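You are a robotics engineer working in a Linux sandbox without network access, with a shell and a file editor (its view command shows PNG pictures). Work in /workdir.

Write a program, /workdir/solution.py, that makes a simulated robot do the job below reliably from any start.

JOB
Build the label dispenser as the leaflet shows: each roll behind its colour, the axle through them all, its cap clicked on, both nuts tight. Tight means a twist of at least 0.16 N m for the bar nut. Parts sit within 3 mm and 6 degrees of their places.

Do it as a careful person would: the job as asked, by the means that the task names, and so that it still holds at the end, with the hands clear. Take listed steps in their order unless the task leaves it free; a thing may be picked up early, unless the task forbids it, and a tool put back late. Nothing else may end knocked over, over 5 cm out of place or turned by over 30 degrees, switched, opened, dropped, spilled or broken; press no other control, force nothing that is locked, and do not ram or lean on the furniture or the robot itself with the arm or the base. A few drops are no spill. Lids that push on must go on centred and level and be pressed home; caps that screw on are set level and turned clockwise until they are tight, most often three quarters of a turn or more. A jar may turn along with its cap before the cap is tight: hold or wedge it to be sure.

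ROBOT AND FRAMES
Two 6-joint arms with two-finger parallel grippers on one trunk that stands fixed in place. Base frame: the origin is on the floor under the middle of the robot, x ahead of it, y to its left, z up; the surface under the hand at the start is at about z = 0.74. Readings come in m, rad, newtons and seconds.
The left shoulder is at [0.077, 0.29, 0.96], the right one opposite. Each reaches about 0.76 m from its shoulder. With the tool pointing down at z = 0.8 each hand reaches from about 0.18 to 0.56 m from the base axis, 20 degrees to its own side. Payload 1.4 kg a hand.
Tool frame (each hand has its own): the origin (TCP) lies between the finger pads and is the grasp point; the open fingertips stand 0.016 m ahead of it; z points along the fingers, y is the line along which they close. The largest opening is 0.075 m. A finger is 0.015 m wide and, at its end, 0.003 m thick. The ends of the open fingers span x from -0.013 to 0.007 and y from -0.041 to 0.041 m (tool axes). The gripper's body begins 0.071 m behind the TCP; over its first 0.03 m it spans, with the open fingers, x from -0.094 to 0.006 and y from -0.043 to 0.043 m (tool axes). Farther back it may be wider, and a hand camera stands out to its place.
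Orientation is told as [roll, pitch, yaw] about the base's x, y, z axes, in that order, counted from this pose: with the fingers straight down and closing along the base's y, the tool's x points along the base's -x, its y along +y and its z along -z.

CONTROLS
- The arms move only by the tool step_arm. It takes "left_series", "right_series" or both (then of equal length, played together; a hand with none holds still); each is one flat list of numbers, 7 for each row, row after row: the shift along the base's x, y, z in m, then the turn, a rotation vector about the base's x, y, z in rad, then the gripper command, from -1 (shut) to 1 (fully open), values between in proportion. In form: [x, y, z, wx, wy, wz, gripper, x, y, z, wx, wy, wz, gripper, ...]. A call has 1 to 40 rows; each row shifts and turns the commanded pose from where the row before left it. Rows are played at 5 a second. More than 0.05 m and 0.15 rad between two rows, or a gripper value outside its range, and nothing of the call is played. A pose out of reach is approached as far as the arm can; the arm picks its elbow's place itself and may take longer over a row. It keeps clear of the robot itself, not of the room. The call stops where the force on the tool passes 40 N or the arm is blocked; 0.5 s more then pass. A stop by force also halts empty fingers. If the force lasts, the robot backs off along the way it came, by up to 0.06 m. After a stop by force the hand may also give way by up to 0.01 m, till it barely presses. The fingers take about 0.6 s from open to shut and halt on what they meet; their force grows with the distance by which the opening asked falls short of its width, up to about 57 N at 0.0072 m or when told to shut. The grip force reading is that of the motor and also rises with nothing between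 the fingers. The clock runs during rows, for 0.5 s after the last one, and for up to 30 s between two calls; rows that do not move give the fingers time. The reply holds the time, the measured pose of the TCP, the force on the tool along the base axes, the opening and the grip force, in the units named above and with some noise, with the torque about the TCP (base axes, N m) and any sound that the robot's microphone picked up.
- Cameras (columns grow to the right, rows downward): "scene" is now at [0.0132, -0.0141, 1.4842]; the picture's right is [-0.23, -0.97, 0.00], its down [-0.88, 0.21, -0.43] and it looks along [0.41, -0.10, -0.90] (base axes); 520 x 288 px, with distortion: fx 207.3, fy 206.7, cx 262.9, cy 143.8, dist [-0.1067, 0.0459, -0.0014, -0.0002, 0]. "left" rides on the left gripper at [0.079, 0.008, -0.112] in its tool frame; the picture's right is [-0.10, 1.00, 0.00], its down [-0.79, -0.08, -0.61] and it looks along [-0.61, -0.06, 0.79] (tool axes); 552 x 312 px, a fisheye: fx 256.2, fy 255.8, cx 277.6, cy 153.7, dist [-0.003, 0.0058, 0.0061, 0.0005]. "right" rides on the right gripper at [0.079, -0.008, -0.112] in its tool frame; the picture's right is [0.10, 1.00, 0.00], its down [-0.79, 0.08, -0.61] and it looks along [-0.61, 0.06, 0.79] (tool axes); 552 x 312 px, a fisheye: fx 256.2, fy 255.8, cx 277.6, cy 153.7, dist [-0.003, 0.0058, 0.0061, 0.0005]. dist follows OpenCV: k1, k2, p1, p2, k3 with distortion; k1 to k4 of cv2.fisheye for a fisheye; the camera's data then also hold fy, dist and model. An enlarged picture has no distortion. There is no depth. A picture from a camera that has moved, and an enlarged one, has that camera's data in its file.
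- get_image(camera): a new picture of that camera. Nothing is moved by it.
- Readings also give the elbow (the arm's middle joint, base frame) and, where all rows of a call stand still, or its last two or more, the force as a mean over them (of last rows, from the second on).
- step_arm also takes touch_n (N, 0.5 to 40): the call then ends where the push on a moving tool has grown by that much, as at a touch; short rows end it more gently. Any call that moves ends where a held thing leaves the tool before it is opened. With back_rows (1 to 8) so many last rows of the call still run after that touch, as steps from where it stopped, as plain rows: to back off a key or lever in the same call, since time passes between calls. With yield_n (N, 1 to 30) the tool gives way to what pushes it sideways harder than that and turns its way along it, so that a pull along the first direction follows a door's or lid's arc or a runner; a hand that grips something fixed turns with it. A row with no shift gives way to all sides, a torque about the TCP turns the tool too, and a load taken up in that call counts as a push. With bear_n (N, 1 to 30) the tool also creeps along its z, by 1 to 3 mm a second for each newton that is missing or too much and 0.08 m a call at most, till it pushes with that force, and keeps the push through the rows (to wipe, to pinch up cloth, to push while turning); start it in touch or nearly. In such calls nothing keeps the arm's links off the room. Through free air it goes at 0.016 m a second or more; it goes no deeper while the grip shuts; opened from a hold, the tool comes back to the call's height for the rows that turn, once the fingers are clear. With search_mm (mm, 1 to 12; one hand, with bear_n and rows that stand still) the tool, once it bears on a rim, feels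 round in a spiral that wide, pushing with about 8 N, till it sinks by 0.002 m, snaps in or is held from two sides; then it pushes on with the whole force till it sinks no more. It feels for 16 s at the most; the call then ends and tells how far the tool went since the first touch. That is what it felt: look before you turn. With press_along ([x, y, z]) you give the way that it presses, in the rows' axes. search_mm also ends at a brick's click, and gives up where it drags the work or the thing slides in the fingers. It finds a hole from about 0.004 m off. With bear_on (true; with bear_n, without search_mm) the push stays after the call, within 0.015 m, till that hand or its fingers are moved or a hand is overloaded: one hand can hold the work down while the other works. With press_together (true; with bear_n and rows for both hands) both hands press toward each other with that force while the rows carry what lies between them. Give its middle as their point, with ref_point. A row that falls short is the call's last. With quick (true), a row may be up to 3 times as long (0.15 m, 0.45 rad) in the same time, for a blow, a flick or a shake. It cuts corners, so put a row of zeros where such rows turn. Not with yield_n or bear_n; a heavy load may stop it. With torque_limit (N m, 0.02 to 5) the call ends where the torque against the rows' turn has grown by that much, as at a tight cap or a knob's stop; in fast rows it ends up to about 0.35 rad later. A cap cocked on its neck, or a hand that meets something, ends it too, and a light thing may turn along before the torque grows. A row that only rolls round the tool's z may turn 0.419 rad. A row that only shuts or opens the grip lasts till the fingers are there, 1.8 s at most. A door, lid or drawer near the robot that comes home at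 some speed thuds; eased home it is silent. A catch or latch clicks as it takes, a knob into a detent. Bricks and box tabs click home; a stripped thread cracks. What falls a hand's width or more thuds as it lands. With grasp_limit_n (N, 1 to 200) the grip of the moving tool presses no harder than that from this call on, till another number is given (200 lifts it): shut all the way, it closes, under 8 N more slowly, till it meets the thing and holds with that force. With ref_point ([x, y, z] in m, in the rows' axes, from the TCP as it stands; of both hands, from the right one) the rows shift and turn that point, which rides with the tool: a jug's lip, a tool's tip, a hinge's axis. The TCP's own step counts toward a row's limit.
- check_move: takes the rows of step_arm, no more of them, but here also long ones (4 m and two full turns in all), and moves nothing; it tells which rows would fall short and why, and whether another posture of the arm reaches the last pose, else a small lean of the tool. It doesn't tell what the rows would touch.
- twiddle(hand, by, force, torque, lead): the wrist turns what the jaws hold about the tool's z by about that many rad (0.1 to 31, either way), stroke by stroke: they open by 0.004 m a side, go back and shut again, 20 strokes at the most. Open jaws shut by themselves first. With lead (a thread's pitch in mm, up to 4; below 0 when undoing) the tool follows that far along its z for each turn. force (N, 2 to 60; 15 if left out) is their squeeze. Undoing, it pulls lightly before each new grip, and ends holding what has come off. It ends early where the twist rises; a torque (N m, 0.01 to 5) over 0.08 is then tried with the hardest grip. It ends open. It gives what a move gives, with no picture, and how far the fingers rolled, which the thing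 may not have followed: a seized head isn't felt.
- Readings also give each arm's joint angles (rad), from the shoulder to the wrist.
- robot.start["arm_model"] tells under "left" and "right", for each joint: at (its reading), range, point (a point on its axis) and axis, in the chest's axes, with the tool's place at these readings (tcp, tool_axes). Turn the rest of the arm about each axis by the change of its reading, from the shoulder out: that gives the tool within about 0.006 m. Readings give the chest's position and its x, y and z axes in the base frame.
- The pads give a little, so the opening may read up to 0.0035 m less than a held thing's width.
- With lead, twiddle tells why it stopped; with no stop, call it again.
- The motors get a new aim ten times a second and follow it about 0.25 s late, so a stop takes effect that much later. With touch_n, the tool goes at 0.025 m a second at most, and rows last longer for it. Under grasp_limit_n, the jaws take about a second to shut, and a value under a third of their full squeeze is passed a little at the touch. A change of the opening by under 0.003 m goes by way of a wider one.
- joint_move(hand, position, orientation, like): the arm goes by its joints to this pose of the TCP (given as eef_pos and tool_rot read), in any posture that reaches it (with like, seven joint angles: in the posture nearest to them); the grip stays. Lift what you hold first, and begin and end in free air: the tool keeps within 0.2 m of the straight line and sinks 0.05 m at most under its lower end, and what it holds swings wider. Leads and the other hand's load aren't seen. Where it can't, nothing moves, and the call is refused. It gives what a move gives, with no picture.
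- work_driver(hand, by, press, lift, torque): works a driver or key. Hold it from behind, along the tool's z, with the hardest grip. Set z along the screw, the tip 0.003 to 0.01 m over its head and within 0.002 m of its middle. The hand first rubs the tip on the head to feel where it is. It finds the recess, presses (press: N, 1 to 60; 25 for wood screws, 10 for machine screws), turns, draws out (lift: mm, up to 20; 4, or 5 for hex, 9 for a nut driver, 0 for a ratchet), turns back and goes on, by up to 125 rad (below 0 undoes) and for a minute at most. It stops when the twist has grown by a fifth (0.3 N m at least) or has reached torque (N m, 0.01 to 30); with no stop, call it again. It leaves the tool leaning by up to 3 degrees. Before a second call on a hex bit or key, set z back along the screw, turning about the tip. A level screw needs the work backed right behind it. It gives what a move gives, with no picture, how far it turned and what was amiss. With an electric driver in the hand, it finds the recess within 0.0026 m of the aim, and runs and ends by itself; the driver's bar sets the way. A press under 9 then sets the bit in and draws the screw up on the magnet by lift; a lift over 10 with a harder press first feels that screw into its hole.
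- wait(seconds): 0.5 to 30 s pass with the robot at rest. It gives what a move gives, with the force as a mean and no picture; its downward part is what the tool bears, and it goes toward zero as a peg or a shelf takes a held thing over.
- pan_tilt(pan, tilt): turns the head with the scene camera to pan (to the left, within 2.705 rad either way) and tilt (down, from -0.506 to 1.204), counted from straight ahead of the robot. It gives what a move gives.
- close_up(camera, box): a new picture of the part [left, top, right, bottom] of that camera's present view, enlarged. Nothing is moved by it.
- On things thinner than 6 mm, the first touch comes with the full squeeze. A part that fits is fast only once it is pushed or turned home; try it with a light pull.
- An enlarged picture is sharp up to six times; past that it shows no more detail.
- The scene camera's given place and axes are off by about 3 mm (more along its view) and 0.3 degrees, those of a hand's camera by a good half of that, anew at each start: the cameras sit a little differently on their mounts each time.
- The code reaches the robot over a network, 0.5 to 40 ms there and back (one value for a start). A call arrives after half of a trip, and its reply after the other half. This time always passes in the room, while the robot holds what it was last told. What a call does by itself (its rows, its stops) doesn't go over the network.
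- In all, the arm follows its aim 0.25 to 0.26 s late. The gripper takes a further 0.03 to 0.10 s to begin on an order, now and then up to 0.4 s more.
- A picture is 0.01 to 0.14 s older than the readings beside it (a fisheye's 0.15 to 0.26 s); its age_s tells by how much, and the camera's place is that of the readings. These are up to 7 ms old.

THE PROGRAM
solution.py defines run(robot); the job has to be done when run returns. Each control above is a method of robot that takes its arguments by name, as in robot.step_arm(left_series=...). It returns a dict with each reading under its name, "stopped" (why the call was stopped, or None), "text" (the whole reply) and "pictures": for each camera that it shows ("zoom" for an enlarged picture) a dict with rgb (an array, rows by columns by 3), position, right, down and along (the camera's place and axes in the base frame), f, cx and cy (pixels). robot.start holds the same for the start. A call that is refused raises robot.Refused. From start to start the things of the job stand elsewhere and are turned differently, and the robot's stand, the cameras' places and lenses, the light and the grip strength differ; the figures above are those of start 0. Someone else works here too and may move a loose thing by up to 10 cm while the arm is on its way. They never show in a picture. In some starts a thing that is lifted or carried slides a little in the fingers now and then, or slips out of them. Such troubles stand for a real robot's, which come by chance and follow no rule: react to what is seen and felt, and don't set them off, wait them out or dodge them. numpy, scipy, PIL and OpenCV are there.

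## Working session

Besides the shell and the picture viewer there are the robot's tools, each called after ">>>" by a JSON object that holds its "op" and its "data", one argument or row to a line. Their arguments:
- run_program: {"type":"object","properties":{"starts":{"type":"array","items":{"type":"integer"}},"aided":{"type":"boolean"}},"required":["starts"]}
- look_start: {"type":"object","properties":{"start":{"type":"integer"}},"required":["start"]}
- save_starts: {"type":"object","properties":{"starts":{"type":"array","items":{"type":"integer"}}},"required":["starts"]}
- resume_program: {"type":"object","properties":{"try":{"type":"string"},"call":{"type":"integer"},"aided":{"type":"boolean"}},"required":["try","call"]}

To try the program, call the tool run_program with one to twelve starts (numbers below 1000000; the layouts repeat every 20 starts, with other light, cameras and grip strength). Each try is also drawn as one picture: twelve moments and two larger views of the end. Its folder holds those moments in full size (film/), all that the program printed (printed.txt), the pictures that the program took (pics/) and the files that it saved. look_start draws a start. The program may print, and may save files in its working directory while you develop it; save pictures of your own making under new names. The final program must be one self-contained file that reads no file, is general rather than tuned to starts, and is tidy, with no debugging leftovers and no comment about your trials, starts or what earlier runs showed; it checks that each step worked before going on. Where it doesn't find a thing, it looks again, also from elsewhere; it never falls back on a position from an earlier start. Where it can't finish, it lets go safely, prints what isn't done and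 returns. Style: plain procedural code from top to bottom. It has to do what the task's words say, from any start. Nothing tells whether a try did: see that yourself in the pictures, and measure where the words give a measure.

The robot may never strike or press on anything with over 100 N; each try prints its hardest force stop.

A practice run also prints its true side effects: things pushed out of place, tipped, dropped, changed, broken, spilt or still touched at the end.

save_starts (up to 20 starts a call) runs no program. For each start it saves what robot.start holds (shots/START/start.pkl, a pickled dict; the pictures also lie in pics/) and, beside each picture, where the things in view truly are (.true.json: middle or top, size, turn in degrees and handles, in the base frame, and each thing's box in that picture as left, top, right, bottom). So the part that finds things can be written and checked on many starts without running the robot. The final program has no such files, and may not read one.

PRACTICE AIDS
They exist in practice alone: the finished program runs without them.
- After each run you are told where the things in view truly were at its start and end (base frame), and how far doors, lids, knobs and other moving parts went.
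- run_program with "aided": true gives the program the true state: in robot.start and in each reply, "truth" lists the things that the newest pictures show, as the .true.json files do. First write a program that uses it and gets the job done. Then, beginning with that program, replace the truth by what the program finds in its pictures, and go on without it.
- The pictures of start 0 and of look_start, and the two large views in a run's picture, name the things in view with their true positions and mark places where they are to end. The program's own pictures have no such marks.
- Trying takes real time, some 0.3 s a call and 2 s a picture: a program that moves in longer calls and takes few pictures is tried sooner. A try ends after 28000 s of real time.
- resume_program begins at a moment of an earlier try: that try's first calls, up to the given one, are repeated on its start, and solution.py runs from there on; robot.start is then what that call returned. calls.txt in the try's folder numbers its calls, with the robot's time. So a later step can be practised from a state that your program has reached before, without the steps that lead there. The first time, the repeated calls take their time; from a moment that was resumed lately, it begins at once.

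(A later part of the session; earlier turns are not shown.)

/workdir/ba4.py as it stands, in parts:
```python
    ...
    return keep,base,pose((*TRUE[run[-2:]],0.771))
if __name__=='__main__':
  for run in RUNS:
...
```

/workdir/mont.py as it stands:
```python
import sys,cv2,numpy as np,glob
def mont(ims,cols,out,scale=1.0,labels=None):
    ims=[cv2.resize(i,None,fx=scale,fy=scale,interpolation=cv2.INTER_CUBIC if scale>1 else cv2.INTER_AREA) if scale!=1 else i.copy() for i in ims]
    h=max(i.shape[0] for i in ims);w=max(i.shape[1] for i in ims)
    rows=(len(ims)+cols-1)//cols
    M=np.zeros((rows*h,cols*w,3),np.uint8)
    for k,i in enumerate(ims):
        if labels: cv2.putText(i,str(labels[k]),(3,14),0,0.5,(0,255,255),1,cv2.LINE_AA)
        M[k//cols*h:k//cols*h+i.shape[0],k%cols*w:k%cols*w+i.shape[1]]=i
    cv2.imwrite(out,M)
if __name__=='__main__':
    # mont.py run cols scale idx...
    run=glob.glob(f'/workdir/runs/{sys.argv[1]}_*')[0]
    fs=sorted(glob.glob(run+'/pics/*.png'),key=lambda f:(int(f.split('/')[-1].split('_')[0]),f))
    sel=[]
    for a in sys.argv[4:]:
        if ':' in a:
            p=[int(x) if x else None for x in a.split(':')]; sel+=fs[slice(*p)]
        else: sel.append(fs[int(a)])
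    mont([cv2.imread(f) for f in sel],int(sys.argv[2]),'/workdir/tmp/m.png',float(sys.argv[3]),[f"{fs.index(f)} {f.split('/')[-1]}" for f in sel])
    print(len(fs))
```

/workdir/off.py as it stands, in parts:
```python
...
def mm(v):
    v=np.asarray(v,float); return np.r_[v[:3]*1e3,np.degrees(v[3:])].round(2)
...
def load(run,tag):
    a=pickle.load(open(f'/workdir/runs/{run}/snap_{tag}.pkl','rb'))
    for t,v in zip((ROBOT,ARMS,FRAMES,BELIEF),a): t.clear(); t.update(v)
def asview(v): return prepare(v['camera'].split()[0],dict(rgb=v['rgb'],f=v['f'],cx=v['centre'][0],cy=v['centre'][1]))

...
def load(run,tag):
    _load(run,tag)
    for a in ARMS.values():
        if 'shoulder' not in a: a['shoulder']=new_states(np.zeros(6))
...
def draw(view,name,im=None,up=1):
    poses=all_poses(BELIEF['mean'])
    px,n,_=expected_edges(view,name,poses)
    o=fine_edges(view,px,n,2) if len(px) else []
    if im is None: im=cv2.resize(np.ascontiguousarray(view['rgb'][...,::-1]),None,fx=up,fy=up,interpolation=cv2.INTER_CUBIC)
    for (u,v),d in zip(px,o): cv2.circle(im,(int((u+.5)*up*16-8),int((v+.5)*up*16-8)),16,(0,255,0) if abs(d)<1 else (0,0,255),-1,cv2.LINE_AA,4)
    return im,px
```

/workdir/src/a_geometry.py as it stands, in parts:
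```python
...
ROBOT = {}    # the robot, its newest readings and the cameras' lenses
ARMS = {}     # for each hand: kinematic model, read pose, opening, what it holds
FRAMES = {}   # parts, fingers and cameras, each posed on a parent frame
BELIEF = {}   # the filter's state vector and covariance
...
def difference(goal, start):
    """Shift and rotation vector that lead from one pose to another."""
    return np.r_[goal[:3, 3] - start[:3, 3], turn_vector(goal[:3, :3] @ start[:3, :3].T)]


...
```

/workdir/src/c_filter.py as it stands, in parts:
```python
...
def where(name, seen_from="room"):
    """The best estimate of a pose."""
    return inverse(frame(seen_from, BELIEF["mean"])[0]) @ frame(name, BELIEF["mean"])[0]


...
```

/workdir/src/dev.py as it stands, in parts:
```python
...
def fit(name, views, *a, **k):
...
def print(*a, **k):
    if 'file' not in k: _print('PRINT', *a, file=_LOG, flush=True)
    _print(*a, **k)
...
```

```bash
cd /workdir && cat lg.sh ed1.py fm.py off.py t26.py build.py; for r in 20 26 28 35; do echo == $r; grep -n "SNAP\|PRINT" runs/023_start$r/log.txt | cut -c1-150 | tail -22; done
```

```text
#!/bin/bash
# lg.sh run from-pattern nlines
awk -v p="$2" -v n="$3" '!f && $0 ~ p {f=1} f && c++<n' runs/$1/log.txt | sed -E 's/step_arm //; s/ +/ /g; s/\[ /[/g; s/ \]/]/g; s/-?0\. /0 /g; s/-?0\.\]/0]/g' | cut -c1-${4:-200}
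import re
def sub(f,a,b,n=1):
    p='/workdir/src/'+f; s=open(p).read()
    assert s.count(a)>=1,(f,a)
    assert n!=1 or s.count(a)==1,(f,a,s.count(a))
    open(p,'w').write(s.replace(a,b))
# fm.py run cols scale fitno...   montage of fit overlays
import sys,glob,cv2
from mont import mont
run=sorted(glob.glob(f'/workdir/runs/{sys.argv[1]}*'))[0]
fs=[]
for a in sys.argv[4:]:
    r=range(*[int(x) for x in a.split(':')]) if ':' in a else [int(a)]
    for n in r: fs+=sorted(glob.glob(f'{run}/fits/{n:04d}_*.jpg'))
mont([cv2.imread(f) for f in fs],int(sys.argv[2]),'/workdir/tmp/m.png',float(sys.argv[3]),[f.split('/')[-1][:-4] for f in fs])
# offline harness: load library + snapshot + tiles
import pickle,glob,sys,time,os
import numpy as np
for p in sorted(glob.glob('/workdir/src/[a-z]_*.py')): exec(open(p).read())
from mont import mont
np.set_printoptions(precision=2,suppress=True,linewidth=200)
def log(*a): print(*a)
def mm(v):
    v=np.asarray(v,float); return np.r_[v[:3]*1e3,np.degrees(v[3:])].round(2)
def pm(T): return mm(difference(T,pose()))
def load(run,tag):
    a=pickle.load(open(f'/workdir/runs/{run}/snap_{tag}.pkl','rb'))
    for t,v in zip((ROBOT,ARMS,FRAMES,BELIEF),a): t.clear(); t.update(v)
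def asview(v): return prepare(v['camera'].split()[0],dict(rgb=v['rgb'],f=v['f'],cx=v['centre'][0],cy=v['centre'][1]))

_load=load
def load(run,tag):
    _load(run,tag)
    for a in ARMS.values():
        if 'shoulder' not in a: a['shoulder']=new_states(np.zeros(6))
def put_arm(h,goal):
    r,ang,room=reading_for(h,goal); ARMS[h].update(read=r,angles=ang)
def tiles_of(run):
    import json
    out=[]
    for f in sorted(glob.glob(f'/workdir/runs/{run}/pics/*_zoom.png'),key=lambda f:int(f.split('/')[-1].split('_')[0])):
        j=json.load(open(f[:-4]+'.json'))
        if j['position'][2]<1.3: break
        out.append(dict(rgb=cv2.imread(f)[...,::-1].copy(),f=j['f'],cx=j['cx'],cy=j['cy']))
    return out
def draw(view,name,im=None,up=1):
    poses=all_poses(BELIEF['mean'])
    px,n,_=expected_edges(view,name,poses)
    o=fine_edges(view,px,n,2) if len(px) else []
    if im is None: im=cv2.resize(np.ascontiguousarray(view['rgb'][...,::-1]),None,fx=up,fy=up,interpolation=cv2.INTER_CUBIC)
    for (u,v),d in zip(px,o): cv2.circle(im,(int((u+.5)*up*16-8),int((v+.5)*up*16-8)),16,(0,255,0) if abs(d)<1 else (0,0,255),-1,cv2.LINE_AA,4)
    return im,px
# planning sweep: t26.py seed0 seed1 kinds
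exec(open('off.py').read())
LAY={(0.332,-0.1),(0.332,-0.05),(0.332,0),(0.332,-0.15),(0.382,-0.05),(0.382,-0.1),(0.382,-0.15),(0.382,0),(0.432,-0.1),(0.432,-0.05),(0.432,0),(0.432,0.05)}
kinds=sys.argv[3].split(',')
if len(sys.argv)>4: exec(sys.argv[4])
for seed in range(int(sys.argv[1]),int(sys.argv[2])):
  for W in sorted(LAY):
    rng=np.random.default_rng([seed,int(W[0]*1e3),int(W[1]*1e3)+500])
    load('022_start35','s0')
    rel={n:where(n,'base') for n in PARTS}
    for a in ARMS.values():
        BELIEF['mean'][a['offset']]=rng.normal(size=6)*JOINT_OFFSET; BELIEF['mean'][a['shoulder']]=rng.normal(size=6)*SHOULDER_ERROR
    set_frame('base','room',pose((*W,0.771)),np.zeros(6))
    for grp in (ROLLS,END_PLATES+DIVIDERS):
        ps=[rel[n] for n in grp]
        for n,k in zip(grp,rng.permutation(len(grp))): rel[n]=ps[k]
    rel['cap'][:2,3]=rng.uniform(0.08,0.12),rng.uniform(0.15,0.28)
    for n in NUTS:
        while True:
            p=np.array([rng.uniform(0.08,0.22),rng.uniform(0.27,0.46)])
            if min(np.linalg.norm(p-rel[m][:2,3]) for m in ('cap',NUTS[0]) if m!=n)>0.06 and np.hypot(p[0]+W[0]-0.077,p[1]+W[1]-0.29)<0.56: break
        rel[n][:2,3]=p
    for n in PARTS: set_frame(n,'base',rel[n],np.zeros(6))
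    out=[];t0=time.time()
    for st in steps():
        fn=st[1].__name__
        if fn=='put_in': name,seat=st[2:4]; relays=st[4] if len(st)>4 else (); kw=(GRIPS[FRAMES[name]['kind']],HANDS,0.0)
        elif fn=='screw_on':
            name,hand=st[2:]; stud=STUDS[hand]; seat=shifted(stud,NUT_START*Z); relays=[shifted(stud,(y-stud[1,3])*Y) for y in (0,0.04,-0.04,0.08,-0.08)]; kw=(GRIPS['nut'][:1],[hand],0.0)
        elif fn=='push_axle_home': name='axle'; seat=shifted(SLOTS[-1],-(AXLE_HALF+0.008)*Y); relays=(); kw=(GRIPS['axle'],['right'],FIRST_FEED)
        else: name='cap'; seat=CAP_SEAT; relays=(); kw=(GRIPS['cap'],['left'],0.0)
        if FRAMES[name]['kind'] in kinds or 'all' in kinds:
            s=name[0]+name[-1]+':'
            try:
                for _ in range(3):
                    p=plan_route(name,seat,free(relays),*kw)
                    s+=f"{p['hand'][0]}{p['cost']:.1f}"
                    if 'relay' not in p: break
                    set_frame(name,'base',p['end'],np.zeros(6)); s+='>'
                else: s+='LOOP!!'
            except Trouble: s+='FAIL!!(%.0f,%.0f)'%tuple(where(name,'base')[:2,3]*1e3)
            out.append(s)
        set_frame(name,'base',AXLE_SEAT if name=='axle' else seat,np.zeros(6))
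    print(seed,W,' '.join(out),f'{time.time()-t0:.0f}s',flush=True)
import sys,glob
# build.py [exp.py] [--final]
parts=sorted(glob.glob('/workdir/src/[a-z]_*.py'))
s=''.join(open(p).read() for p in parts)
if '--final' not in sys.argv:
    s+='\n\n'+open('/workdir/src/dev.py').read()
    for a in sys.argv[1:]: s+=open(a).read()
else: s=s.rstrip()+'\n'
compile(s,'solution.py','exec')
open('/workdir/solution.py','w').write(s)
== 20
467:SNAP s2 call 188 wall 392 cpu 41
782:SNAP s3 call 362 wall 795 cpu 56
843:SNAP s4 call 391 wall 849 cpu 59
901:SNAP s5 call 419 wall 911 cpu 62
961:SNAP s6 call 449 wall 969 cpu 65
1037:SNAP s7 call 487 wall 1035 cpu 70
1094:SNAP s8 call 514 wall 1086 cpu 74
1149:SNAP s9 call 540 wall 1136 cpu 77
1204:SNAP s10 call 568 wall 1185 cpu 81
1285:SNAP s11 call 609 wall 1247 cpu 85
1354:SNAP s12 call 644 wall 1297 cpu 88
1423:SNAP s13 call 679 wall 1346 cpu 90
1496:SNAP s14 call 716 wall 1409 cpu 93
1648:SNAP s15 call 796 wall 1538 cpu 101
1794:SNAP s16 call 873 wall 1671 cpu 109
1908:PRINT Trying again: the right hand does not reach the axle's knob.
1911:PRINT Trying again: the right hand does not reach the axle's knob.
1915:PRINT Trying again: the right hand does not reach the axle's knob.
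1918:PRINT Trying again: the right hand does not reach the axle's knob.
1922:PRINT Trying again: the right hand does not reach the axle's knob.
1925:PRINT Giving up: the right hand does not reach the axle's knob.
1930:PRINT Not done: axle, cap.
== 26
164:SNAP s0 call 33 wall 76 cpu 27
165:SNAP s0 call 33 wall 76 cpu 27
233:SNAP s1 call 72 wall 115 cpu 32
446:SNAP s2 call 193 wall 389 cpu 42
707:SNAP s3 call 334 wall 727 cpu 54
772:SNAP s4 call 365 wall 794 cpu 57
843:SNAP s5 call 398 wall 857 cpu 62
918:SNAP s6 call 435 wall 929 cpu 66
987:SNAP s7 call 472 wall 992 cpu 69
1054:SNAP s8 call 505 wall 1052 cpu 72
1119:SNAP s9 call 537 wall 1121 cpu 76
1175:SNAP s10 call 566 wall 1172 cpu 79
1261:SNAP s11 call 610 wall 1243 cpu 83
1339:SNAP s12 call 652 wall 1309 cpu 87
1418:SNAP s13 call 695 wall 1376 cpu 90
1497:SNAP s14 call 736 wall 1436 cpu 94
1645:SNAP s15 call 818 wall 1574 cpu 102
1798:SNAP s16 call 900 wall 1712 cpu 111
1965:SNAP s17 call 1003 wall 1883 cpu 118
2048:SNAP s18 call 1063 wall 2079 cpu 121
2054:PRINT The dispenser is built.
== 28
734:SNAP s3 call 349 wall 736 cpu 58
799:SNAP s4 call 380 wall 799 cpu 61
881:SNAP s5 call 419 wall 868 cpu 67
940:SNAP s6 call 450 wall 934 cpu 70
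1032:SNAP s7 call 493 wall 1010 cpu 74
1092:SNAP s8 call 521 wall 1063 cpu 77
1164:SNAP s9 call 554 wall 1130 cpu 82
1230:SNAP s10 call 587 wall 1187 cpu 86
1311:SNAP s11 call 628 wall 1248 cpu 90
1392:SNAP s12 call 671 wall 1317 cpu 94
1538:SNAP s13 call 749 wall 1455 cpu 107
1608:SNAP s14 call 785 wall 1510 cpu 110
1795:PRINT Trying again: the roll 1 does not go into its seat.
1931:SNAP s15 call 951 wall 1795 cpu 130
2006:SNAP s16 call 991 wall 1845 cpu 133
2030:PRINT Trying again: the axle is not between the fingers.
2065:PRINT Trying again: the axle is not between the fingers.
2096:PRINT Trying again: the axle is not between the fingers.
2126:PRINT Trying again: the axle is not between the fingers.
2238:PRINT Trying again: the right hand does not reach the axle's knob.
2241:PRINT Giving up: the right hand does not reach the axle's knob.
2246:PRINT Not done: axle, cap.
== 35
762:SNAP s4 call 360 wall 785 cpu 54
829:SNAP s5 call 393 wall 845 cpu 57
897:SNAP s6 call 424 wall 909 cpu 60
960:SNAP s7 call 453 wall 965 cpu 63
1027:SNAP s8 call 485 wall 1019 cpu 66
1092:SNAP s9 call 515 wall 1073 cpu 69
1153:SNAP s10 call 545 wall 1130 cpu 72
1235:SNAP s11 call 587 wall 1199 cpu 76
1313:SNAP s12 call 629 wall 1263 cpu 80
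1389:SNAP s13 call 669 wall 1325 cpu 83
1471:SNAP s14 call 711 wall 1395 cpu 87
1617:SNAP s15 call 792 wall 1529 cpu 97
1706:SNAP s16 call 840 wall 1615 cpu 102
1717:PRINT Trying again: the axle is not where it was.
1916:SNAP s17 call 954 wall 1872 cpu 177
1930:PRINT Trying again: the cap is not where it was.
1985:PRINT Trying again: the cap is not where it was.
2033:PRINT Trying again: the cap is not where it was.
2078:PRINT Trying again: the cap is not where it was.
2128:PRINT Trying again: the cap is not where it was.
2257:SNAP s18 call 1154 wall 2249 cpu 202
2263:PRINT The dispenser is built.
```

```bash
cd /workdir && sed -n '1706,1790p' runs/023_start35/log.txt | sed -E 's/step_arm //; s/ +/ /g' | cut -c1-170; echo ......; sed -n '1916,1990p' runs/023_start35/log.txt | sed -E 's/step_arm //; s/ +/ /g' | cut -c1-170
```

```text
SNAP s16 call 840 wall 1615 cpu 102
>> push_axle_home
>> start_axle
>> plan_route axle [ 0. -231. 30. 0. 0. 0.] . . . 0.135
 plan right 1.45 False from [512.51 12.22 769.39 31.42 -31.37 86.06] to [ 428.15 -216.51 801.82 31.41 -31.37 86.05] 0.4
>> take axle .
#841 t=1077.7 right n=2 d=[0. 0. 5.35 0. 0. 0. ] p [0.4287, 0.0013, 0.8759] F [0.4, -0.4, -2.6] M [0.02, -0.06, 0.0] gap 0.0256 
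#842 t=1079.3 right n=5 d=[86.22 13.46 -9.88 21.72 14.94 4.38] p [0.5152, 0.0146, 0.8676] F [-5.1, -1.8, -0.6] M [-0.02, -0.06, -0.03] gap 0.0256 
 fit614 axle ['r'] FAIL 0.4 120 1.22 moved [-0. -0. 0. 0. -0. -0.]
 fit615 axle ['r'] FAIL 0.392 120 0.824 moved [-0. -0. 0. 0. -0. -0.]
 fit616 axle ['r'] FAIL 0.388 121 0.67 moved [-0. -0. 0. 0. -0. -0.]
PRINT Trying again: the axle is not where it was.
>> withdraw
>> push_axle_home
>> find axle .
#844 t=1082.3 left n=11 d=[-15.9 241.34 4.88 9.12 43.64 57.87] p [0.2542, 0.4829, 0.9751] F [-3.3, -2.9, -0.9] M [0.0, -0.05, 0.0] gap 0.0748 
#845 t=1086.6 right n=19 d=[-265.94 -504.28 109.69 -28.65 30.5 -88.36] p [0.2501, -0.4879, 0.977] F [-2.7, 2.2, -1.8] M [-0.03, -0.05, -0.05] gap 0.0256 
 fit617 axle ['s'] FAIL 0.457 35 0.26 moved [-0. 0. -0. 0. 0. -0.]
 fit618 axle ['s'] FAIL 0.441 34 0.32 moved [-0. 0. -0. 0. 0. -0.]
 fit619 axle ['s'] FAIL moved [-0. 0. -0. 0. 0. 0.]
 fit620 axle ['s'] ok 0.613 31 0.561 moved [ 0.4 0.1 1.1 0.1 -0. -0.5]
 fit621 axle ['s'] FAIL moved [-0. 0. -0. 0. 0. -0.]
 fit622 axle ['s'] FAIL moved [-0. 0. -0. 0. 0. -0.]
 fit623 axle ['s'] FAIL moved [-0. 0. -0. 0. 0. 0.]
 fit624 axle ['s'] FAIL moved [-0. 0. -0. 0. 0. -0.]
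 fit625 axle ['s'] FAIL moved [ 0. -0. 0. 0. 0. 0.]
 fit626 axle ['s'] FAIL moved [-0. 0. -0. 0. 0. 0.]
 fit627 axle ['s'] FAIL moved [-0. 0. -0. 0. 0. 0.]
 fit628 axle ['s'] ok 0.742 31 0.612 moved [ 1.5 -0.7 0.4 0. -0. -0.9]
>> start_axle
>> plan_route axle [ 0. -231. 30. 0. 0. 0.] . . . 0.135
 plan right 1.61 False from [518.54 9.63 760.9 29.54 -30.26 85.15] to [ 428.07 -216.48 801.8 31.41 -31.37 86.05] 0.4
>> take axle .
#854 t=1121.1 right n=19 d=[ 270.37 499.84 -111.56 27.9 -27.74 87.58] p [0.5178, 0.01, 0.8656] F [-8.6, -4.6, -1.3] M [0.03, -0.06, -0.06] gap 0.0256 
 fit629 axle ['r'] ok 0.512 123 1.9 moved [-2.6 1.6 -0.5 0.4 0.1 1.4]
 fit630 axle ['r'] ok 0.512 121 1.05 moved [-2.5 0.6 -0. 0.1 0.2 1.4]
 fit631 axle ['r'] ok 0.512 121 0.468 moved [-2.5 0.1 -0.2 0.1 0.1 1.4]
#856 t=1122.9 right n=5 d=[ 3.58 3.26 -65.15 1.24 0.52 1.2 ] p [0.5226, 0.0145, 0.8012] F [1.0, 1.0, 0.9] M [-0.08, 0.03, -0.03] gap 0.0256 
>> steer right . . 0.003
 fit632 axle ['r'] ok 0.583 151 3.88 moved [-5.5 1.8 4. -0.3 0.2 0.7]
 fit633 axle ['r'] ok 0.58 150 2.94 moved [-5.5 1.6 4.4 -0.2 -0. 0.7]
 fit634 axle ['r'] ok 0.592 152 1.68 moved [-5.3 1.5 5.4 0.2 -0. 0.5]
#858 t=1124.3 right n=3 d=[-6.25 1.02 3.82 -0.22 -0.26 0.75] p [0.5152, 0.0156, 0.803] F [5.7, 2.9, -4.0] M [0.01, 0.04, -0.03] gap 0.0256 
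 fit635 axle ['r'] ok 0.656 154 3.43 moved [-1.8 2.7 3.7 0.2 -0.2 0.1]
 fit636 axle ['r'] ok 0.634 153 2.37 moved [-1.8 2.5 3.8 0.1 -0.2 0.1]
 fit637 axle ['r'] ok 0.66 156 1.57 moved [-1.6 2.5 5.1 0.8 -0.1 0. ]
 steer -> 2.63
#860 t=1125.8 right n=4 d=[ 0.29 1.98 -24.74 0.18 -0.59 -0.04] p [0.5153, 0.0186, 0.782] F [1.3, 0.4, 1.1] M [0.02, 0.04, -0.01] gap 0.0256 
>> steer right . . 0.0015 2
 fit638 axle ['r'] ok 0.609 115 1.29 moved [-2. 0.6 0. 0.2 0.1 0.2]
 fit639 axle ['r'] ok 0.65 117 1.03 moved [-1.8 0.5 0.6 0.4 0. 0.1]
 fit640 axle ['r'] ok 0.661 124 0.791 moved [-1.6 0.7 1.7 1. -0. -0. ]
#862 t=1127.2 right n=3 d=[-0.39 -1.63 -5.12 -0.13 0.46 -0.26] p [0.5151, 0.0159, 0.7766] F [-1.1, -0.5, 2.2] M [-0.01, 0.02, -0.01] gap 0.0256 
 fit641 axle ['r'] ok 0.637 113 1.46 moved [ 0.9 -1.2 0.4 0.4 -0. -0.2]
 fit642 axle ['r'] ok 0.673 113 1.37 moved [ 1.2 -1.3 1.2 0.8 -0.1 -0.4]
 fit643 axle ['r'] ok 0.689 119 1.32 moved [ 1.5 -3.2 2.7 1.6 -0.1 -0.5]
 steer -> 0.98
#864 t=1128.6 right n=2 d=[0. 0. 0. 0. 0. 0.] {'grasp_limit_n': 200} p [0.5164, 0.0166, 0.7764] F [-5.9, -3.3, 1.4] M [-0.07, -0.11, -0.01] gap 0.0092 
#865 t=1130.7 right n=8 d=[ 0. 0. 93.14 0. 0. 0. ] p [0.5153, 0.0152, 0.8644] F [-0.4, 0.0, -3.4] M [0.03, -0.03, -0.03] gap 0.0092 
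#866 t=1133.4 right n=11 d=[ -84.67 -233.03 0.22 0.01 0.58 0.25] p [0.4314, -0.2195, 0.8659] F [3.7, 0.0, -1.1] M [-0.08, -0.01, -0.01] gap 0.0092 
#867 t=1137.2 left n=16 d=[ 37.66 -518.13 -44. -15.76 -37.91 -21.58] p [0.2877, -0.0327, 0.931] F [1.4, -2.4, 1.7] M [0.05, 0.05, 0.01] gap 0.0748 
 fit644 base ['l'] ok 0.866 127 0.657 moved [-0.3 -0. -0.1 -0.1 0. 0.1]
 fit645 base ['r'] ok 1 77 1.05 moved [ 0.9 -0.1 -0.7 0. 0. -0.2]
 fit646 base ['l'] ok 0.945 55 3.07 moved [ 1. 0.7 -0.5 -0.1 -0. 0.2]
 fit647 axle ['r', 'l'] ok 0.808 266 1.07 moved [ 0.3 -1.9 2.6 1.3 0. -0.3]
#871 t=1139.1 right n=4 d=[ 0.16 -4.88 -57.31 -0.78 0.26 0.39] p [0.4299, -0.2231, 0.8113] F [-0.4, 0.0, 0.9] M [0.0, 0.05, 0.01] gap 0.0092 
>> steer right . . 0.001
 fit648 base ['r'] ok 1 47 1.05 moved [-0. -0.9 -1.3 -0.1 0.1 -0.1]
 fit649 base ['l'] ok 0.945 55 0.62 moved [ 0.1 0.1 0.1 -0. -0. -0. ]
 fit650 axle ['r', 'l'] ok 0.687 284 1.15 moved [-0.1 0. -0.3 -0.1 0.3 0. ]
 fit651 axle ['r', 'l'] ok 0.682 283 1.04 moved [-0.1 0. -0.3 -0.1 0.3 0. ]
 fit652 axle ['r', 'l'] ok 0.682 283 1.04 moved [-0.1 0. -0.3 -0.1 0.3 0. ]
#874 t=1140.9 right n=3 d=[ 1.52 5.92 -7.02 -0.55 -0.45 -0.31] p [0.4319, -0.2166, 0.8039] F [-2.7, -0.3, 0.4] M [0.02, 0.01, 0.04] gap 0.0092 
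 fit653 base ['r'] ok 0.951 41 0.71 moved [-0.6 0.8 0.1 0. 0. 0.1]
 fit654 base ['l'] ok 0.943 53 0.757 moved [ 0. 0.1 0. 0. 0. -0. ]
 fit655 axle ['r', 'l'] ok 0.579 278 0.502 moved [-0. 0. 0. 0. 0. 0.]
 fit656 axle ['r', 'l'] ok 0.579 278 0.485 moved [-0. 0. 0. 0. 0. 0.]
 fit657 axle ['r', 'l'] ok 0.579 278 0.484 moved [-0. 0. 0. 0. 0. 0.]
 steer -> 0.99
#877 t=1145.2 left n=16 d=[-36.85 515.83 44.98 15.76 38.27 21.69] p [0.2522, 0.4813, 0.977] F [-2.6, -2.2, -1.1] M [0.04, -0.03, 0.01] gap 0.0748 
>> feed_axle -0.096
 TRUE plates +0/93/0 +1/93/0 +1/93/0 +0/93/0 +1/93/0 +0/93/0 -0/93/0 rolls +0/1/90 +0/1/90 -1/1/90 +1/1/90 +1/1/90 +2/1/90 [('axle', [0.432, -0.182, 0.8], 90), ('axle cap
 est axle [ 1.28 -231.87 29.72 0.59 0.11 0.33]
#879 t=1146.2 right n=2 d=[-1.5 0.05 0.66 -0.59 -0. -0.33] p [0.4295, -0.2159, 0.8029] F [1.8, -1.1, -2.0] M [0.07, -0.02, 0.02] gap 0.0092 
>> feel_along right . 0.034 0.007 0.007
......
SNAP s17 call 954 wall 1872 cpu 177
>> click_cap
>> plan_route cap [ 0. 116. 30. -90. 0. 0.] . . . 0.0
 plan left 1.81 False from [525.63 262.23 760.44 0.09 -43.11 0.08] to [427.72 178.64 800.59 -36.77 36.73 84.51] 0.4
>> take cap .
#955 t=1213.6 left n=12 d=[ 280.82 -223.7 -109.03 -1.67 -44.62 -0.56] p [0.5326, 0.2566, 0.8691] F [-4.6, 0.5, 1.2] M [0.01, 0.03, -0.02] gap 0.0397 
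 fit699 cap ['l'] ok 0.679 106 0.639 moved [-1. -1.1 -0.4 0.1 0.1 -0.1]
 fit700 cap ['l'] ok 0.679 106 0.519 moved [-1. -1.1 -0.5 0.2 0.1 -0.1]
 fit701 cap ['l'] ok 0.679 106 0.274 moved [-1. -1.1 -0.4 0.2 0.1 -0. ]
#957 t=1215.4 left n=5 d=[ 0.09 0.14 -66.07 -0.08 -0.63 0.48] p [0.5331, 0.2579, 0.8028] F [0.1, -0.3, 2.6] M [0.0, 0.04, 0.0] gap 0.0397 
>> steer left . . 0.003
 fit702 cap ['l'] FAIL 0.07 100 2.18 moved [ 0. -0. -0. -0. 0. 0.]
 fit703 cap ['l'] FAIL 0.09 100 1.93 moved [ 0. -0. -0. -0. 0. 0.]
 fit704 cap ['l'] FAIL 0.0777 103 2.6 moved [ 0. -0. -0. -0. 0. 0.]
PRINT Trying again: the cap is not where it was.
>> withdraw
#959 t=1217.4 left n=6 d=[ 0. 0. 64.6 0. 0. 0. ] p [0.5329, 0.2584, 0.8651] F [-0.4, 0.1, -1.5] M [-0.03, -0.05, -0.01] gap 0.0397 
#960 t=1218.5 right n=2 d=[0. 0. 0. 0. 0. 0.] p [0.4321, -0.0663, 0.808] F [-3.1, -1.8, 0.3] M [0.05, 0.0, 0.06] gap 0.0349 
#961 t=1220.0 right n=5 d=[ 0. 0. 55.13 0. 0. 0. ] p [0.4329, -0.0664, 0.8597] F [0.5, -1.0, -2.5] M [0.06, -0.02, 0.08] gap 0.0349 
>> click_cap
>> find cap .
#962 t=1222.9 left n=12 d=[-281.93 225.12 110.33 1.54 45.52 0.29] p [0.2516, 0.4827, 0.9763] F [-2.8, -3.6, -1.5] M [0.01, -0.09, 0.03] gap 0.0397 
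#963 t=1226.4 right n=15 d=[-182.91 -422.55 117.73 -30.43 30.07 -88.44] p [0.2502, -0.4884, 0.9807] F [-3.4, 2.0, -1.8] M [-0.01, -0.02, 0.01] gap 0.0349 
 fit705 cap ['s'] FAIL 0 46 0 moved [ 0. 0. -0. 0. -0. 0.]
 fit706 cap ['s'] ok 0.979 47 0.557 moved [ 0.1 -0.7 -1. -0. -0.1 -0. ]
 fit707 cap ['s'] FAIL 0.433 30 0.72 moved [ 0. 0. -0. 0. -0. 0.]
 fit708 cap ['s'] ok 0.632 38 0.829 moved [ 1.6 -0.6 0.7 0. 0. -0.1]
 fit709 cap ['s'] ok 0.551 49 0.364 moved [-0.1 0.1 -0.9 0.1 -0.1 -0.1]
 fit710 cap ['s'] ok 0.596 52 0.444 moved [ 0.4 0.7 0.3 0. -0. -0.1]
 fit711 cap ['s'] ok 0.625 48 0.387 moved [ 0.4 0.7 0. 0. -0.1 0. ]
 fit712 cap ['s'] ok 0.574 54 0.439 moved [-0.3 0.5 -1.1 0. -0.1 0. ]
 fit713 cap ['s'] ok 0.581 31 0.8 moved [ 1.8 0.7 1.5 -0.1 -0. 0.1]
 fit714 cap ['s'] ok 0.513 39 0.447 moved [-0.4 -0.8 -0.9 0. 0.1 -0. ]
 fit715 cap ['s'] FAIL 0.404 47 0.422 moved [ 0. 0. -0. 0. 0. 0.]
 fit716 cap ['s'] ok 0.979 47 0.431 moved [ 0.4 0.2 -0.7 -0. -0.1 -0. ]
>> push_axle_home
>> take axle .
#972 t=1237.2 right n=15 d=[ 180.08 423.13 -118.53 33.11 -30.68 88.4 ] p [0.4292, -0.0674, 0.8603] F [-3.0, -0.2, 0.1] M [-0.06, 0.03, -0.02] gap 0.0399 
 fit717 axle ['r'] ok 0.726 62 1.66 moved [ 1.3 -4.3 -0.2 0. -0. 0.1]
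 fit718 axle ['r'] ok 0.694 62 1.63 moved [ 1.1 -3.5 1.2 0.9 -0.1 0.2]
 fit719 axle ['r'] ok 0.721 61 0.751 moved [ 1.3 -4.6 0.4 0.3 -0. 0.1]
#974 t=1238.6 right n=3 d=[ 2.84 -0.93 -21.01 0.82 -0.06 0.68] p [0.4324, -0.0684, 0.8417] F [0.3, 0.6, 2.4] M [-0.09, 0.03, -0.08] gap 0.0399 
>> steer right . . 0.003
 fit720 axle ['r'] ok 0.754 61 0.813 moved [ 0.9 -1. 0. 0. -0. -0.3]
 steer -> 1.72
#976 t=1240.3 right n=5 d=[ 0.21 -1.7 -32.42 0.24 0.29 -0.34] p [0.4334, -0.07, 0.8089] F [-0.6, 0.3, 2.5] M [-0.08, 0.0, -0.05] gap 0.0399 
>> steer right . . 0.0015 2
 fit721 axle ['r'] ok 0.852 61 1.32 moved [ 0.9 -1. 0.5 0.4 -0. -0.3]
 steer -> 0.87
#978 t=1241.5 right n=2 d=[0. 0. 0. 0. 0. 0.] {'grasp_limit_n': 200} p [0.4335, -0.0699, 0.8085] F [-1.1, 0.4, 2.7] M [-0.03, -0.07, -0.04] gap 0.0227 
 fit722 base ['r'] ok 0.988 81 0.637 moved [-0.4 -0.5 -0.4 -0.1 0.1 -0. ]
 fit723 axle ['r', 's'] ok 0.576 33 0.684 moved [-0. 0.5 0.4 -0.2 -0. -0. ]
 fit724 axle ['r', 's'] ok 0.816 38 1.04 moved [ 0. 3.7 1.1 0.4 0. -0. ]
 fit725 axle ['r', 's'] ok 0.8 35 0.488 moved [-0. 4.3 -0.4 -0.2 -0. -0. ]
>> feed_axle -0.0015000000000000165
 TRUE plates +3/93/4 -0/93/0 +0/93/0 +1/93/0 +1/93/0 +2/93/3 +3/93/4 rolls +1/1/90 +1/1/90 +0/1/90 +1/1/90 +2/1/90 +3/1/90 [('axle', [0.433, 0.048, 0.801], 90), ('axle ca
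 est axle [ 0.38 1.16 31.97 1.15 -0.1 0.31]
>> plan_route cap [ 0. 116. 30. -90. 0. 0.] . . . 0.0
 plan left 1.81 False from [466.77 299.5 759.08 0.02 -43.23 0.05] to [427.71 178.64 800.61 -36.77 36.73 84.51] 0.2
>> take cap .
#982 t=1244.7 left n=10 d=[ 222.26 -186.61 -109.76 -1.33 -44.82 -0.91] p [0.4728, 0.2974, 0.8661] F [-2.5, -0.7, 1.0] M [-0.03, 0.01, -0.02] gap 0.0397 
 fit726 cap ['l'] ok 0.67 106 1.24 moved [-2.1 -1.5 1.7 0.1 0.2 -0.1]
 fit727 cap ['l'] ok 0.66 106 1.11 moved [-2.2 -1.4 1.8 0.1 0.3 -0.1]
 fit728 cap ['l'] ok 0.632 106 0.724 moved [-2.4 -1.4 2. 0.2 0.4 -0. ]
#984 t=1246.5 left n=5 d=[ -0.3 -2.97 -64.24 -0.03 -0.1 0.14] p [0.4717, 0.2949, 0.802] F [0.9, 0.2, 2.5] M [0.03, 0.09, -0.04] gap 0.0397 
>> steer left . . 0.003
 fit729 cap ['l'] FAIL 0.437 103 1.01 moved [ 0. -0. -0. 0. 0. 0.]
 fit730 cap ['l'] FAIL 0.461 102 1.06 moved [ 0. -0. -0. 0. 0. 0.]
 fit731 cap ['l'] FAIL 0.471 102 0.494 moved [ 0. -0. -0. 0. 0. 0.]
PRINT Trying again: the cap is not where it was.
>> withdraw
#986 t=1248.5 left n=6 d=[ 0. 0. 64.12 0. 0. 0. ] p [0.4735, 0.294, 0.866] F [-0.3, 0.8, -3.0] M [0.03, -0.08, -0.03] gap 0.0397 
#987 t=1249.6 right n=2 d=[0. 0. 0. 0. 0. 0.] p [0.4332, -0.07, 0.8086] F [0.2, -0.8, 0.3] M [-0.09, 0.02, -0.02] gap 0.0347 
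#988 t=1251.1 right n=5 d=[ 0. 0. 53.92 0. 0. 0. ] p [0.4337, -0.0703, 0.8598] F [3.7, 1.1, -2.4] M [-0.03, -0.04, 0.05] gap 0.0347 
>> put_back
```

```bash
cd /workdir && python fm.py 023_start35 4 0.7 614 629 635 641 699 702 726 729
```

```text
(no output)
```

View /workdir/tmp/m.png

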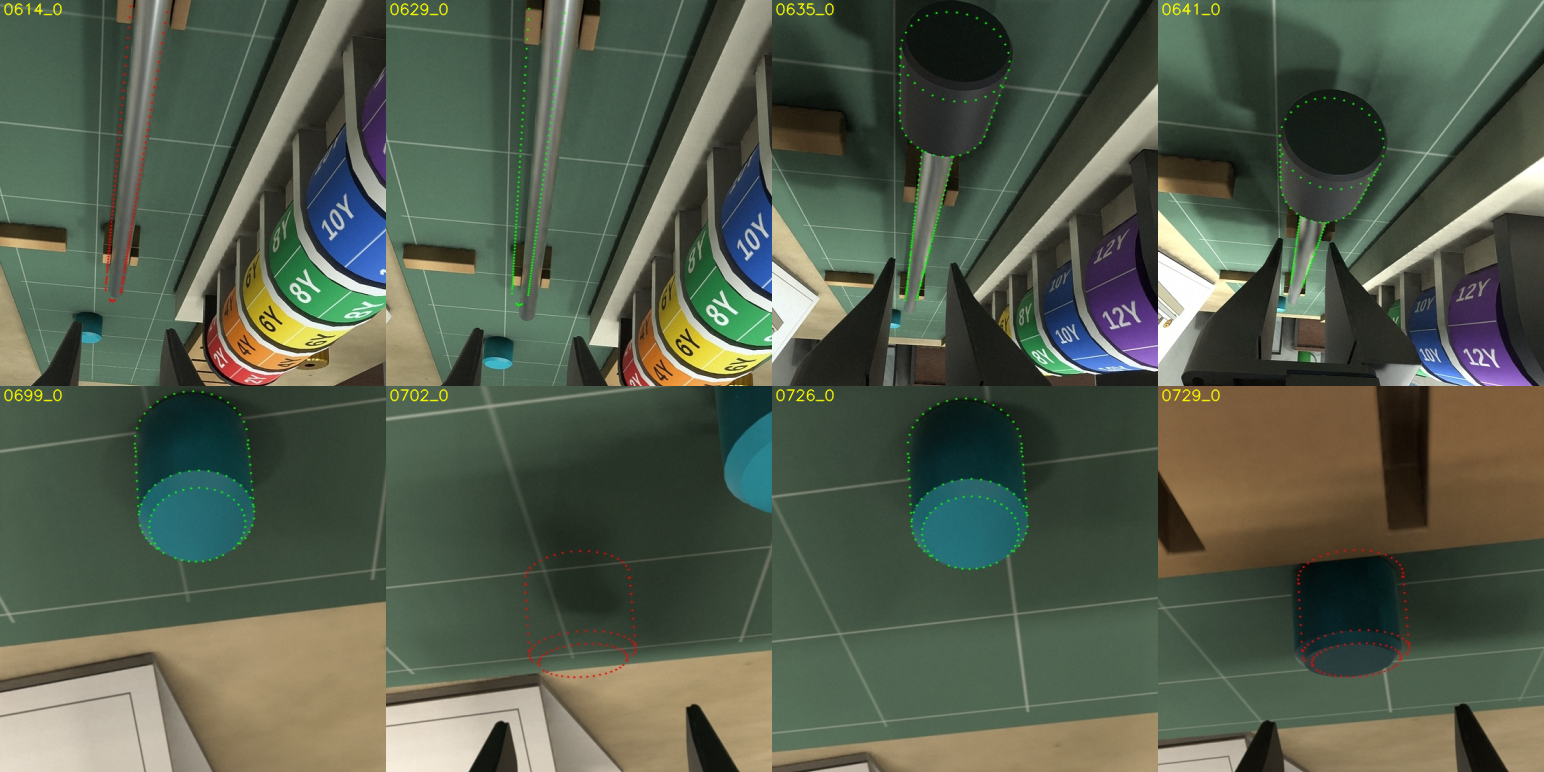

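```bash
cd /workdir && cat t25.py fs.py; sed -n '1990,2140p' runs/023_start35/log.txt | grep "fit.*cap\|PRINT\|plan left" | cut -c1-150 | grep -v "\['s'\]"
```

```text
exec(open('off.py').read())
import cProfile,pstats
ims=[]
for run in ('022_start35','022_start20'):
    load(run,'s0')
    for h in HANDS: put_arm(h,PARK[h])
    set_frame('scene camera','room',FRAMES['scene camera']['local'],SCENE_CAMERA_ERROR)
    v=stitch(tiles_of(run),box(*WORKSPACE,(0.745,0.82)))
    pr=cProfile.Profile(); pr.enable()
    locate_base(v); locate(v,'axle'); locate(v,'bar'); locate(v,'divider 1')
    pr.disable()
    im,px=draw(v,'axle',up=4); im,p2=draw(v,'bar',im,4)
    px=np.vstack([px,p2]); lo=((px.min(0)-15)*4).astype(int); hi=((px.max(0)+15)*4).astype(int)
    ims.append(im[lo[1]:hi[1],lo[0]:hi[0]])
pstats.Stats(pr).sort_stats('tottime').print_stats(8)
mont(ims,1,'tmp/m.png',1,['',''])
import sys,re,collections,numpy as np
S=collections.defaultdict(list)
for f in sys.argv[1:]:
    for l in open(f):
        m=re.match(r"\s+fit\d+ (.*?) (\[.*?\]) (ok|FAIL) ?([\d.]*) ?(\d*)",l)
        if m:
            k=[w for w in m[1].split() if w in('base','bar','axle','plate','roll','cap','nut','finger','divider')][0].replace('divider','plate')
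            S[k,m[2].replace("'",'').replace(' ','')].append((float(m[4] or 0),m[3]=='ok'))
for k,v in sorted(S.items()):
    a=np.array(v); print(k,len(v),'fail',int((a[:,1]==0).sum()),'low',np.sort(a[:,0])[:6].round(2),'med',np.median(a[:,0]).round(2))
   plan left 1.85 False from [466.87 299.58 758.76   0.09 -44.38  -0.  ] to [427.73 178.64 800.52 -36.77  36.73  84.5 ] 0.2
   fit744 cap ['l'] ok 0.629 105 1.08 moved [-1.6 -0.8  1.6  0.1  1.1 -0. ]
   fit745 cap ['l'] ok 0.629 105 1.02 moved [-1.6 -0.8  1.7  0.1  1.1 -0. ]
   fit746 cap ['l'] ok 0.629 105 0.727 moved [-1.7 -0.8  1.7  0.1  1.2 -0. ]
   fit747 cap ['l'] FAIL 0.461 102 0.549 moved [ 0. -0.  0. -0.  0.  0.]
   fit748 cap ['l'] FAIL 0.471 102 0.622 moved [ 0. -0.  0. -0.  0.  0.]
   fit749 cap ['l'] FAIL 0.471 102 0.479 moved [ 0. -0.  0. -0.  0.  0.]
PRINT Trying again: the cap is not where it was.
   plan left 1.85 False from [467.15 299.85 758.31   0.28 -44.38  -0.1 ] to [427.74 178.65 800.5  -36.77  36.73  84.5 ] 0.2
   fit761 cap ['l'] ok 0.632 106 1.18 moved [-1.  -1.1  2.7  0.   1.  -0. ]
   fit762 cap ['l'] ok 0.648 105 1.13 moved [-1.  -1.1  2.7  0.   1.  -0. ]
   fit763 cap ['l'] ok 0.562 105 0.423 moved [ 0.8 -1.2  1.4  0.5 -0.2 -0. ]
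   fit764 cap ['l'] FAIL 0.485 103 1.04 moved [-0.  0.  0.  0. -0. -0.]
   fit765 cap ['l'] FAIL 0.466 103 1.08 moved [-0.  0.  0.  0. -0. -0.]
   fit766 cap ['l'] FAIL 0.476 103 0.567 moved [-0.  0.  0.  0. -0. -0.]
PRINT Trying again: the cap is not where it was.
   plan left 1.84 False from [467.2  299.97 758.21   0.58 -44.08  -0.23] to [427.76 178.64 800.48 -36.77  36.73  84.5 ] 0.3
   fit777 cap ['l'] ok 0.657 105 1.18 moved [-2.  -1.1  2.  -0.4  1.  -0. ]
   fit778 cap ['l'] ok 0.657 105 1 moved [-1.8 -1.1  1.8 -0.5  0.9 -0. ]
   fit779 cap ['l'] ok 0.648 105 0.792 moved [-2.1 -1.1  2.1 -0.5  1.1 -0. ]
   fit780 cap ['l'] FAIL 0.441 102 1.02 moved [ 0. -0.  0.  0. -0. -0.]
   fit781 cap ['l'] ok 0.5 102 1.05 moved [ 1.6 -0.5 -0.6 -0.3 -0.1 -0.1]
   fit782 cap ['l'] FAIL 0.485 101 0.576 moved [ 0. -0.  0.  0. -0. -0.]
   fit783 cap ['l'] FAIL 0.461 102 1.07 moved [ 0.  0. -0. -0.  0. -0.]
   fit784 cap ['l'] FAIL 0.461 102 0.549 moved [ 0.  0. -0. -0.  0. -0.]
   fit785 cap ['l'] FAIL 0.456 103 0.206 moved [ 0.  0. -0. -0.  0. -0.]
PRINT Trying again: the cap is not where it was.
```

```bash
cd /workdir && cat > rp.py <<'EOF'
# replay of dumped fits:  rp.py run cols scale fitno...
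exec(open('/workdir/off.py').read())
def replay(run,n):
    name,a,vs,arms,frames,mean,used,cov=pickle.load(open(f'/workdir/runs/{run}/dump/f{n}.pkl','rb'))
    ARMS.clear(); ARMS.update(arms); FRAMES.clear(); FRAMES.update(frames)
    C=np.zeros((len(mean),len(mean))); C[np.ix_(used,used)]=cov
    BELIEF.update(mean=mean,cov=C); ROBOT['random']=np.random.default_rng(0)
    views=[asview({**v,'rgb':cv2.imread(f"/workdir/runs/{run}/dump/v{v['id']}.png")[...,::-1].copy()}) for v in vs]
    return name,views,a
if __name__=='__main__' and len(sys.argv)>4 and sys.argv[0].endswith('rp.py'):
    ims=[];labs=[]
    for spec in sys.argv[4:]:
        run,n=(spec.split('/') if '/' in spec else (sys.argv[1],spec))
        name,views,a=replay(run,int(n))
        b=where(name); s=fit(name,views,0.0)
        print(n,name,round(s,2),FRAMES[name].get('match'),mm(difference(where(name),b)))
        for v in views:
            base=(np.clip((v['rgb'][...,::-1]/255.)**0.6,0,1)*255).astype(np.uint8)
            if os.environ.get('MAT'): base[v['mat']]=base[v['mat']]//2+np.array([100,0,100],np.uint8)
            im,_=draw(v,name,np.ascontiguousarray(base)); ims.append(im); labs.append(f'{n} {s:.2f}')
    mont(ims,int(sys.argv[2]),'/workdir/tmp/m.png',float(sys.argv[3]),labs)
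EOF
MAT=1 OMP_NUM_THREADS=1 python rp.py 023_start35 3 0.95 614 629 635 699 729 655
```

```text
614 axle 0.4 {'share': np.float64(0.4), 'count': 120, 'surprise': np.float64(1.2178572476930654)} [-0.08 -0.1  -1.02 -0.06 -0.    0.68]
629 axle 0.51 {'share': np.float64(0.5121951219512195), 'count': 123, 'surprise': np.float64(1.9042075002728536)} [-0.27 -0.12 -0.05  0.43  0.01  1.03]
635 axle 0.66 {'share': np.float64(0.6558441558441559), 'count': 154, 'surprise': np.float64(3.4346423755131963)} [-1.14  0.09  0.83 -0.06  0.01 -0.15]
699 cap 0.68 {'share': np.float64(0.6792452830188679), 'count': 106, 'surprise': np.float64(0.6393713645331561)} [-0.2  -0.16  0.2   0.15 -0.01  0.  ]
729 cap 0.46 {'share': np.float64(0.4563106796116505), 'count': 103, 'surprise': np.float64(1.0361080165880399)} [ 0.09 -0.28 -0.   -0.07  0.07 -0.23]
655 axle 0.58 {'share': np.float64(0.579136690647482), 'count': 278, 'surprise': np.float64(0.5064395601037311)} [ 0.    0.11 -0.04  0.03  0.    0.01]
```

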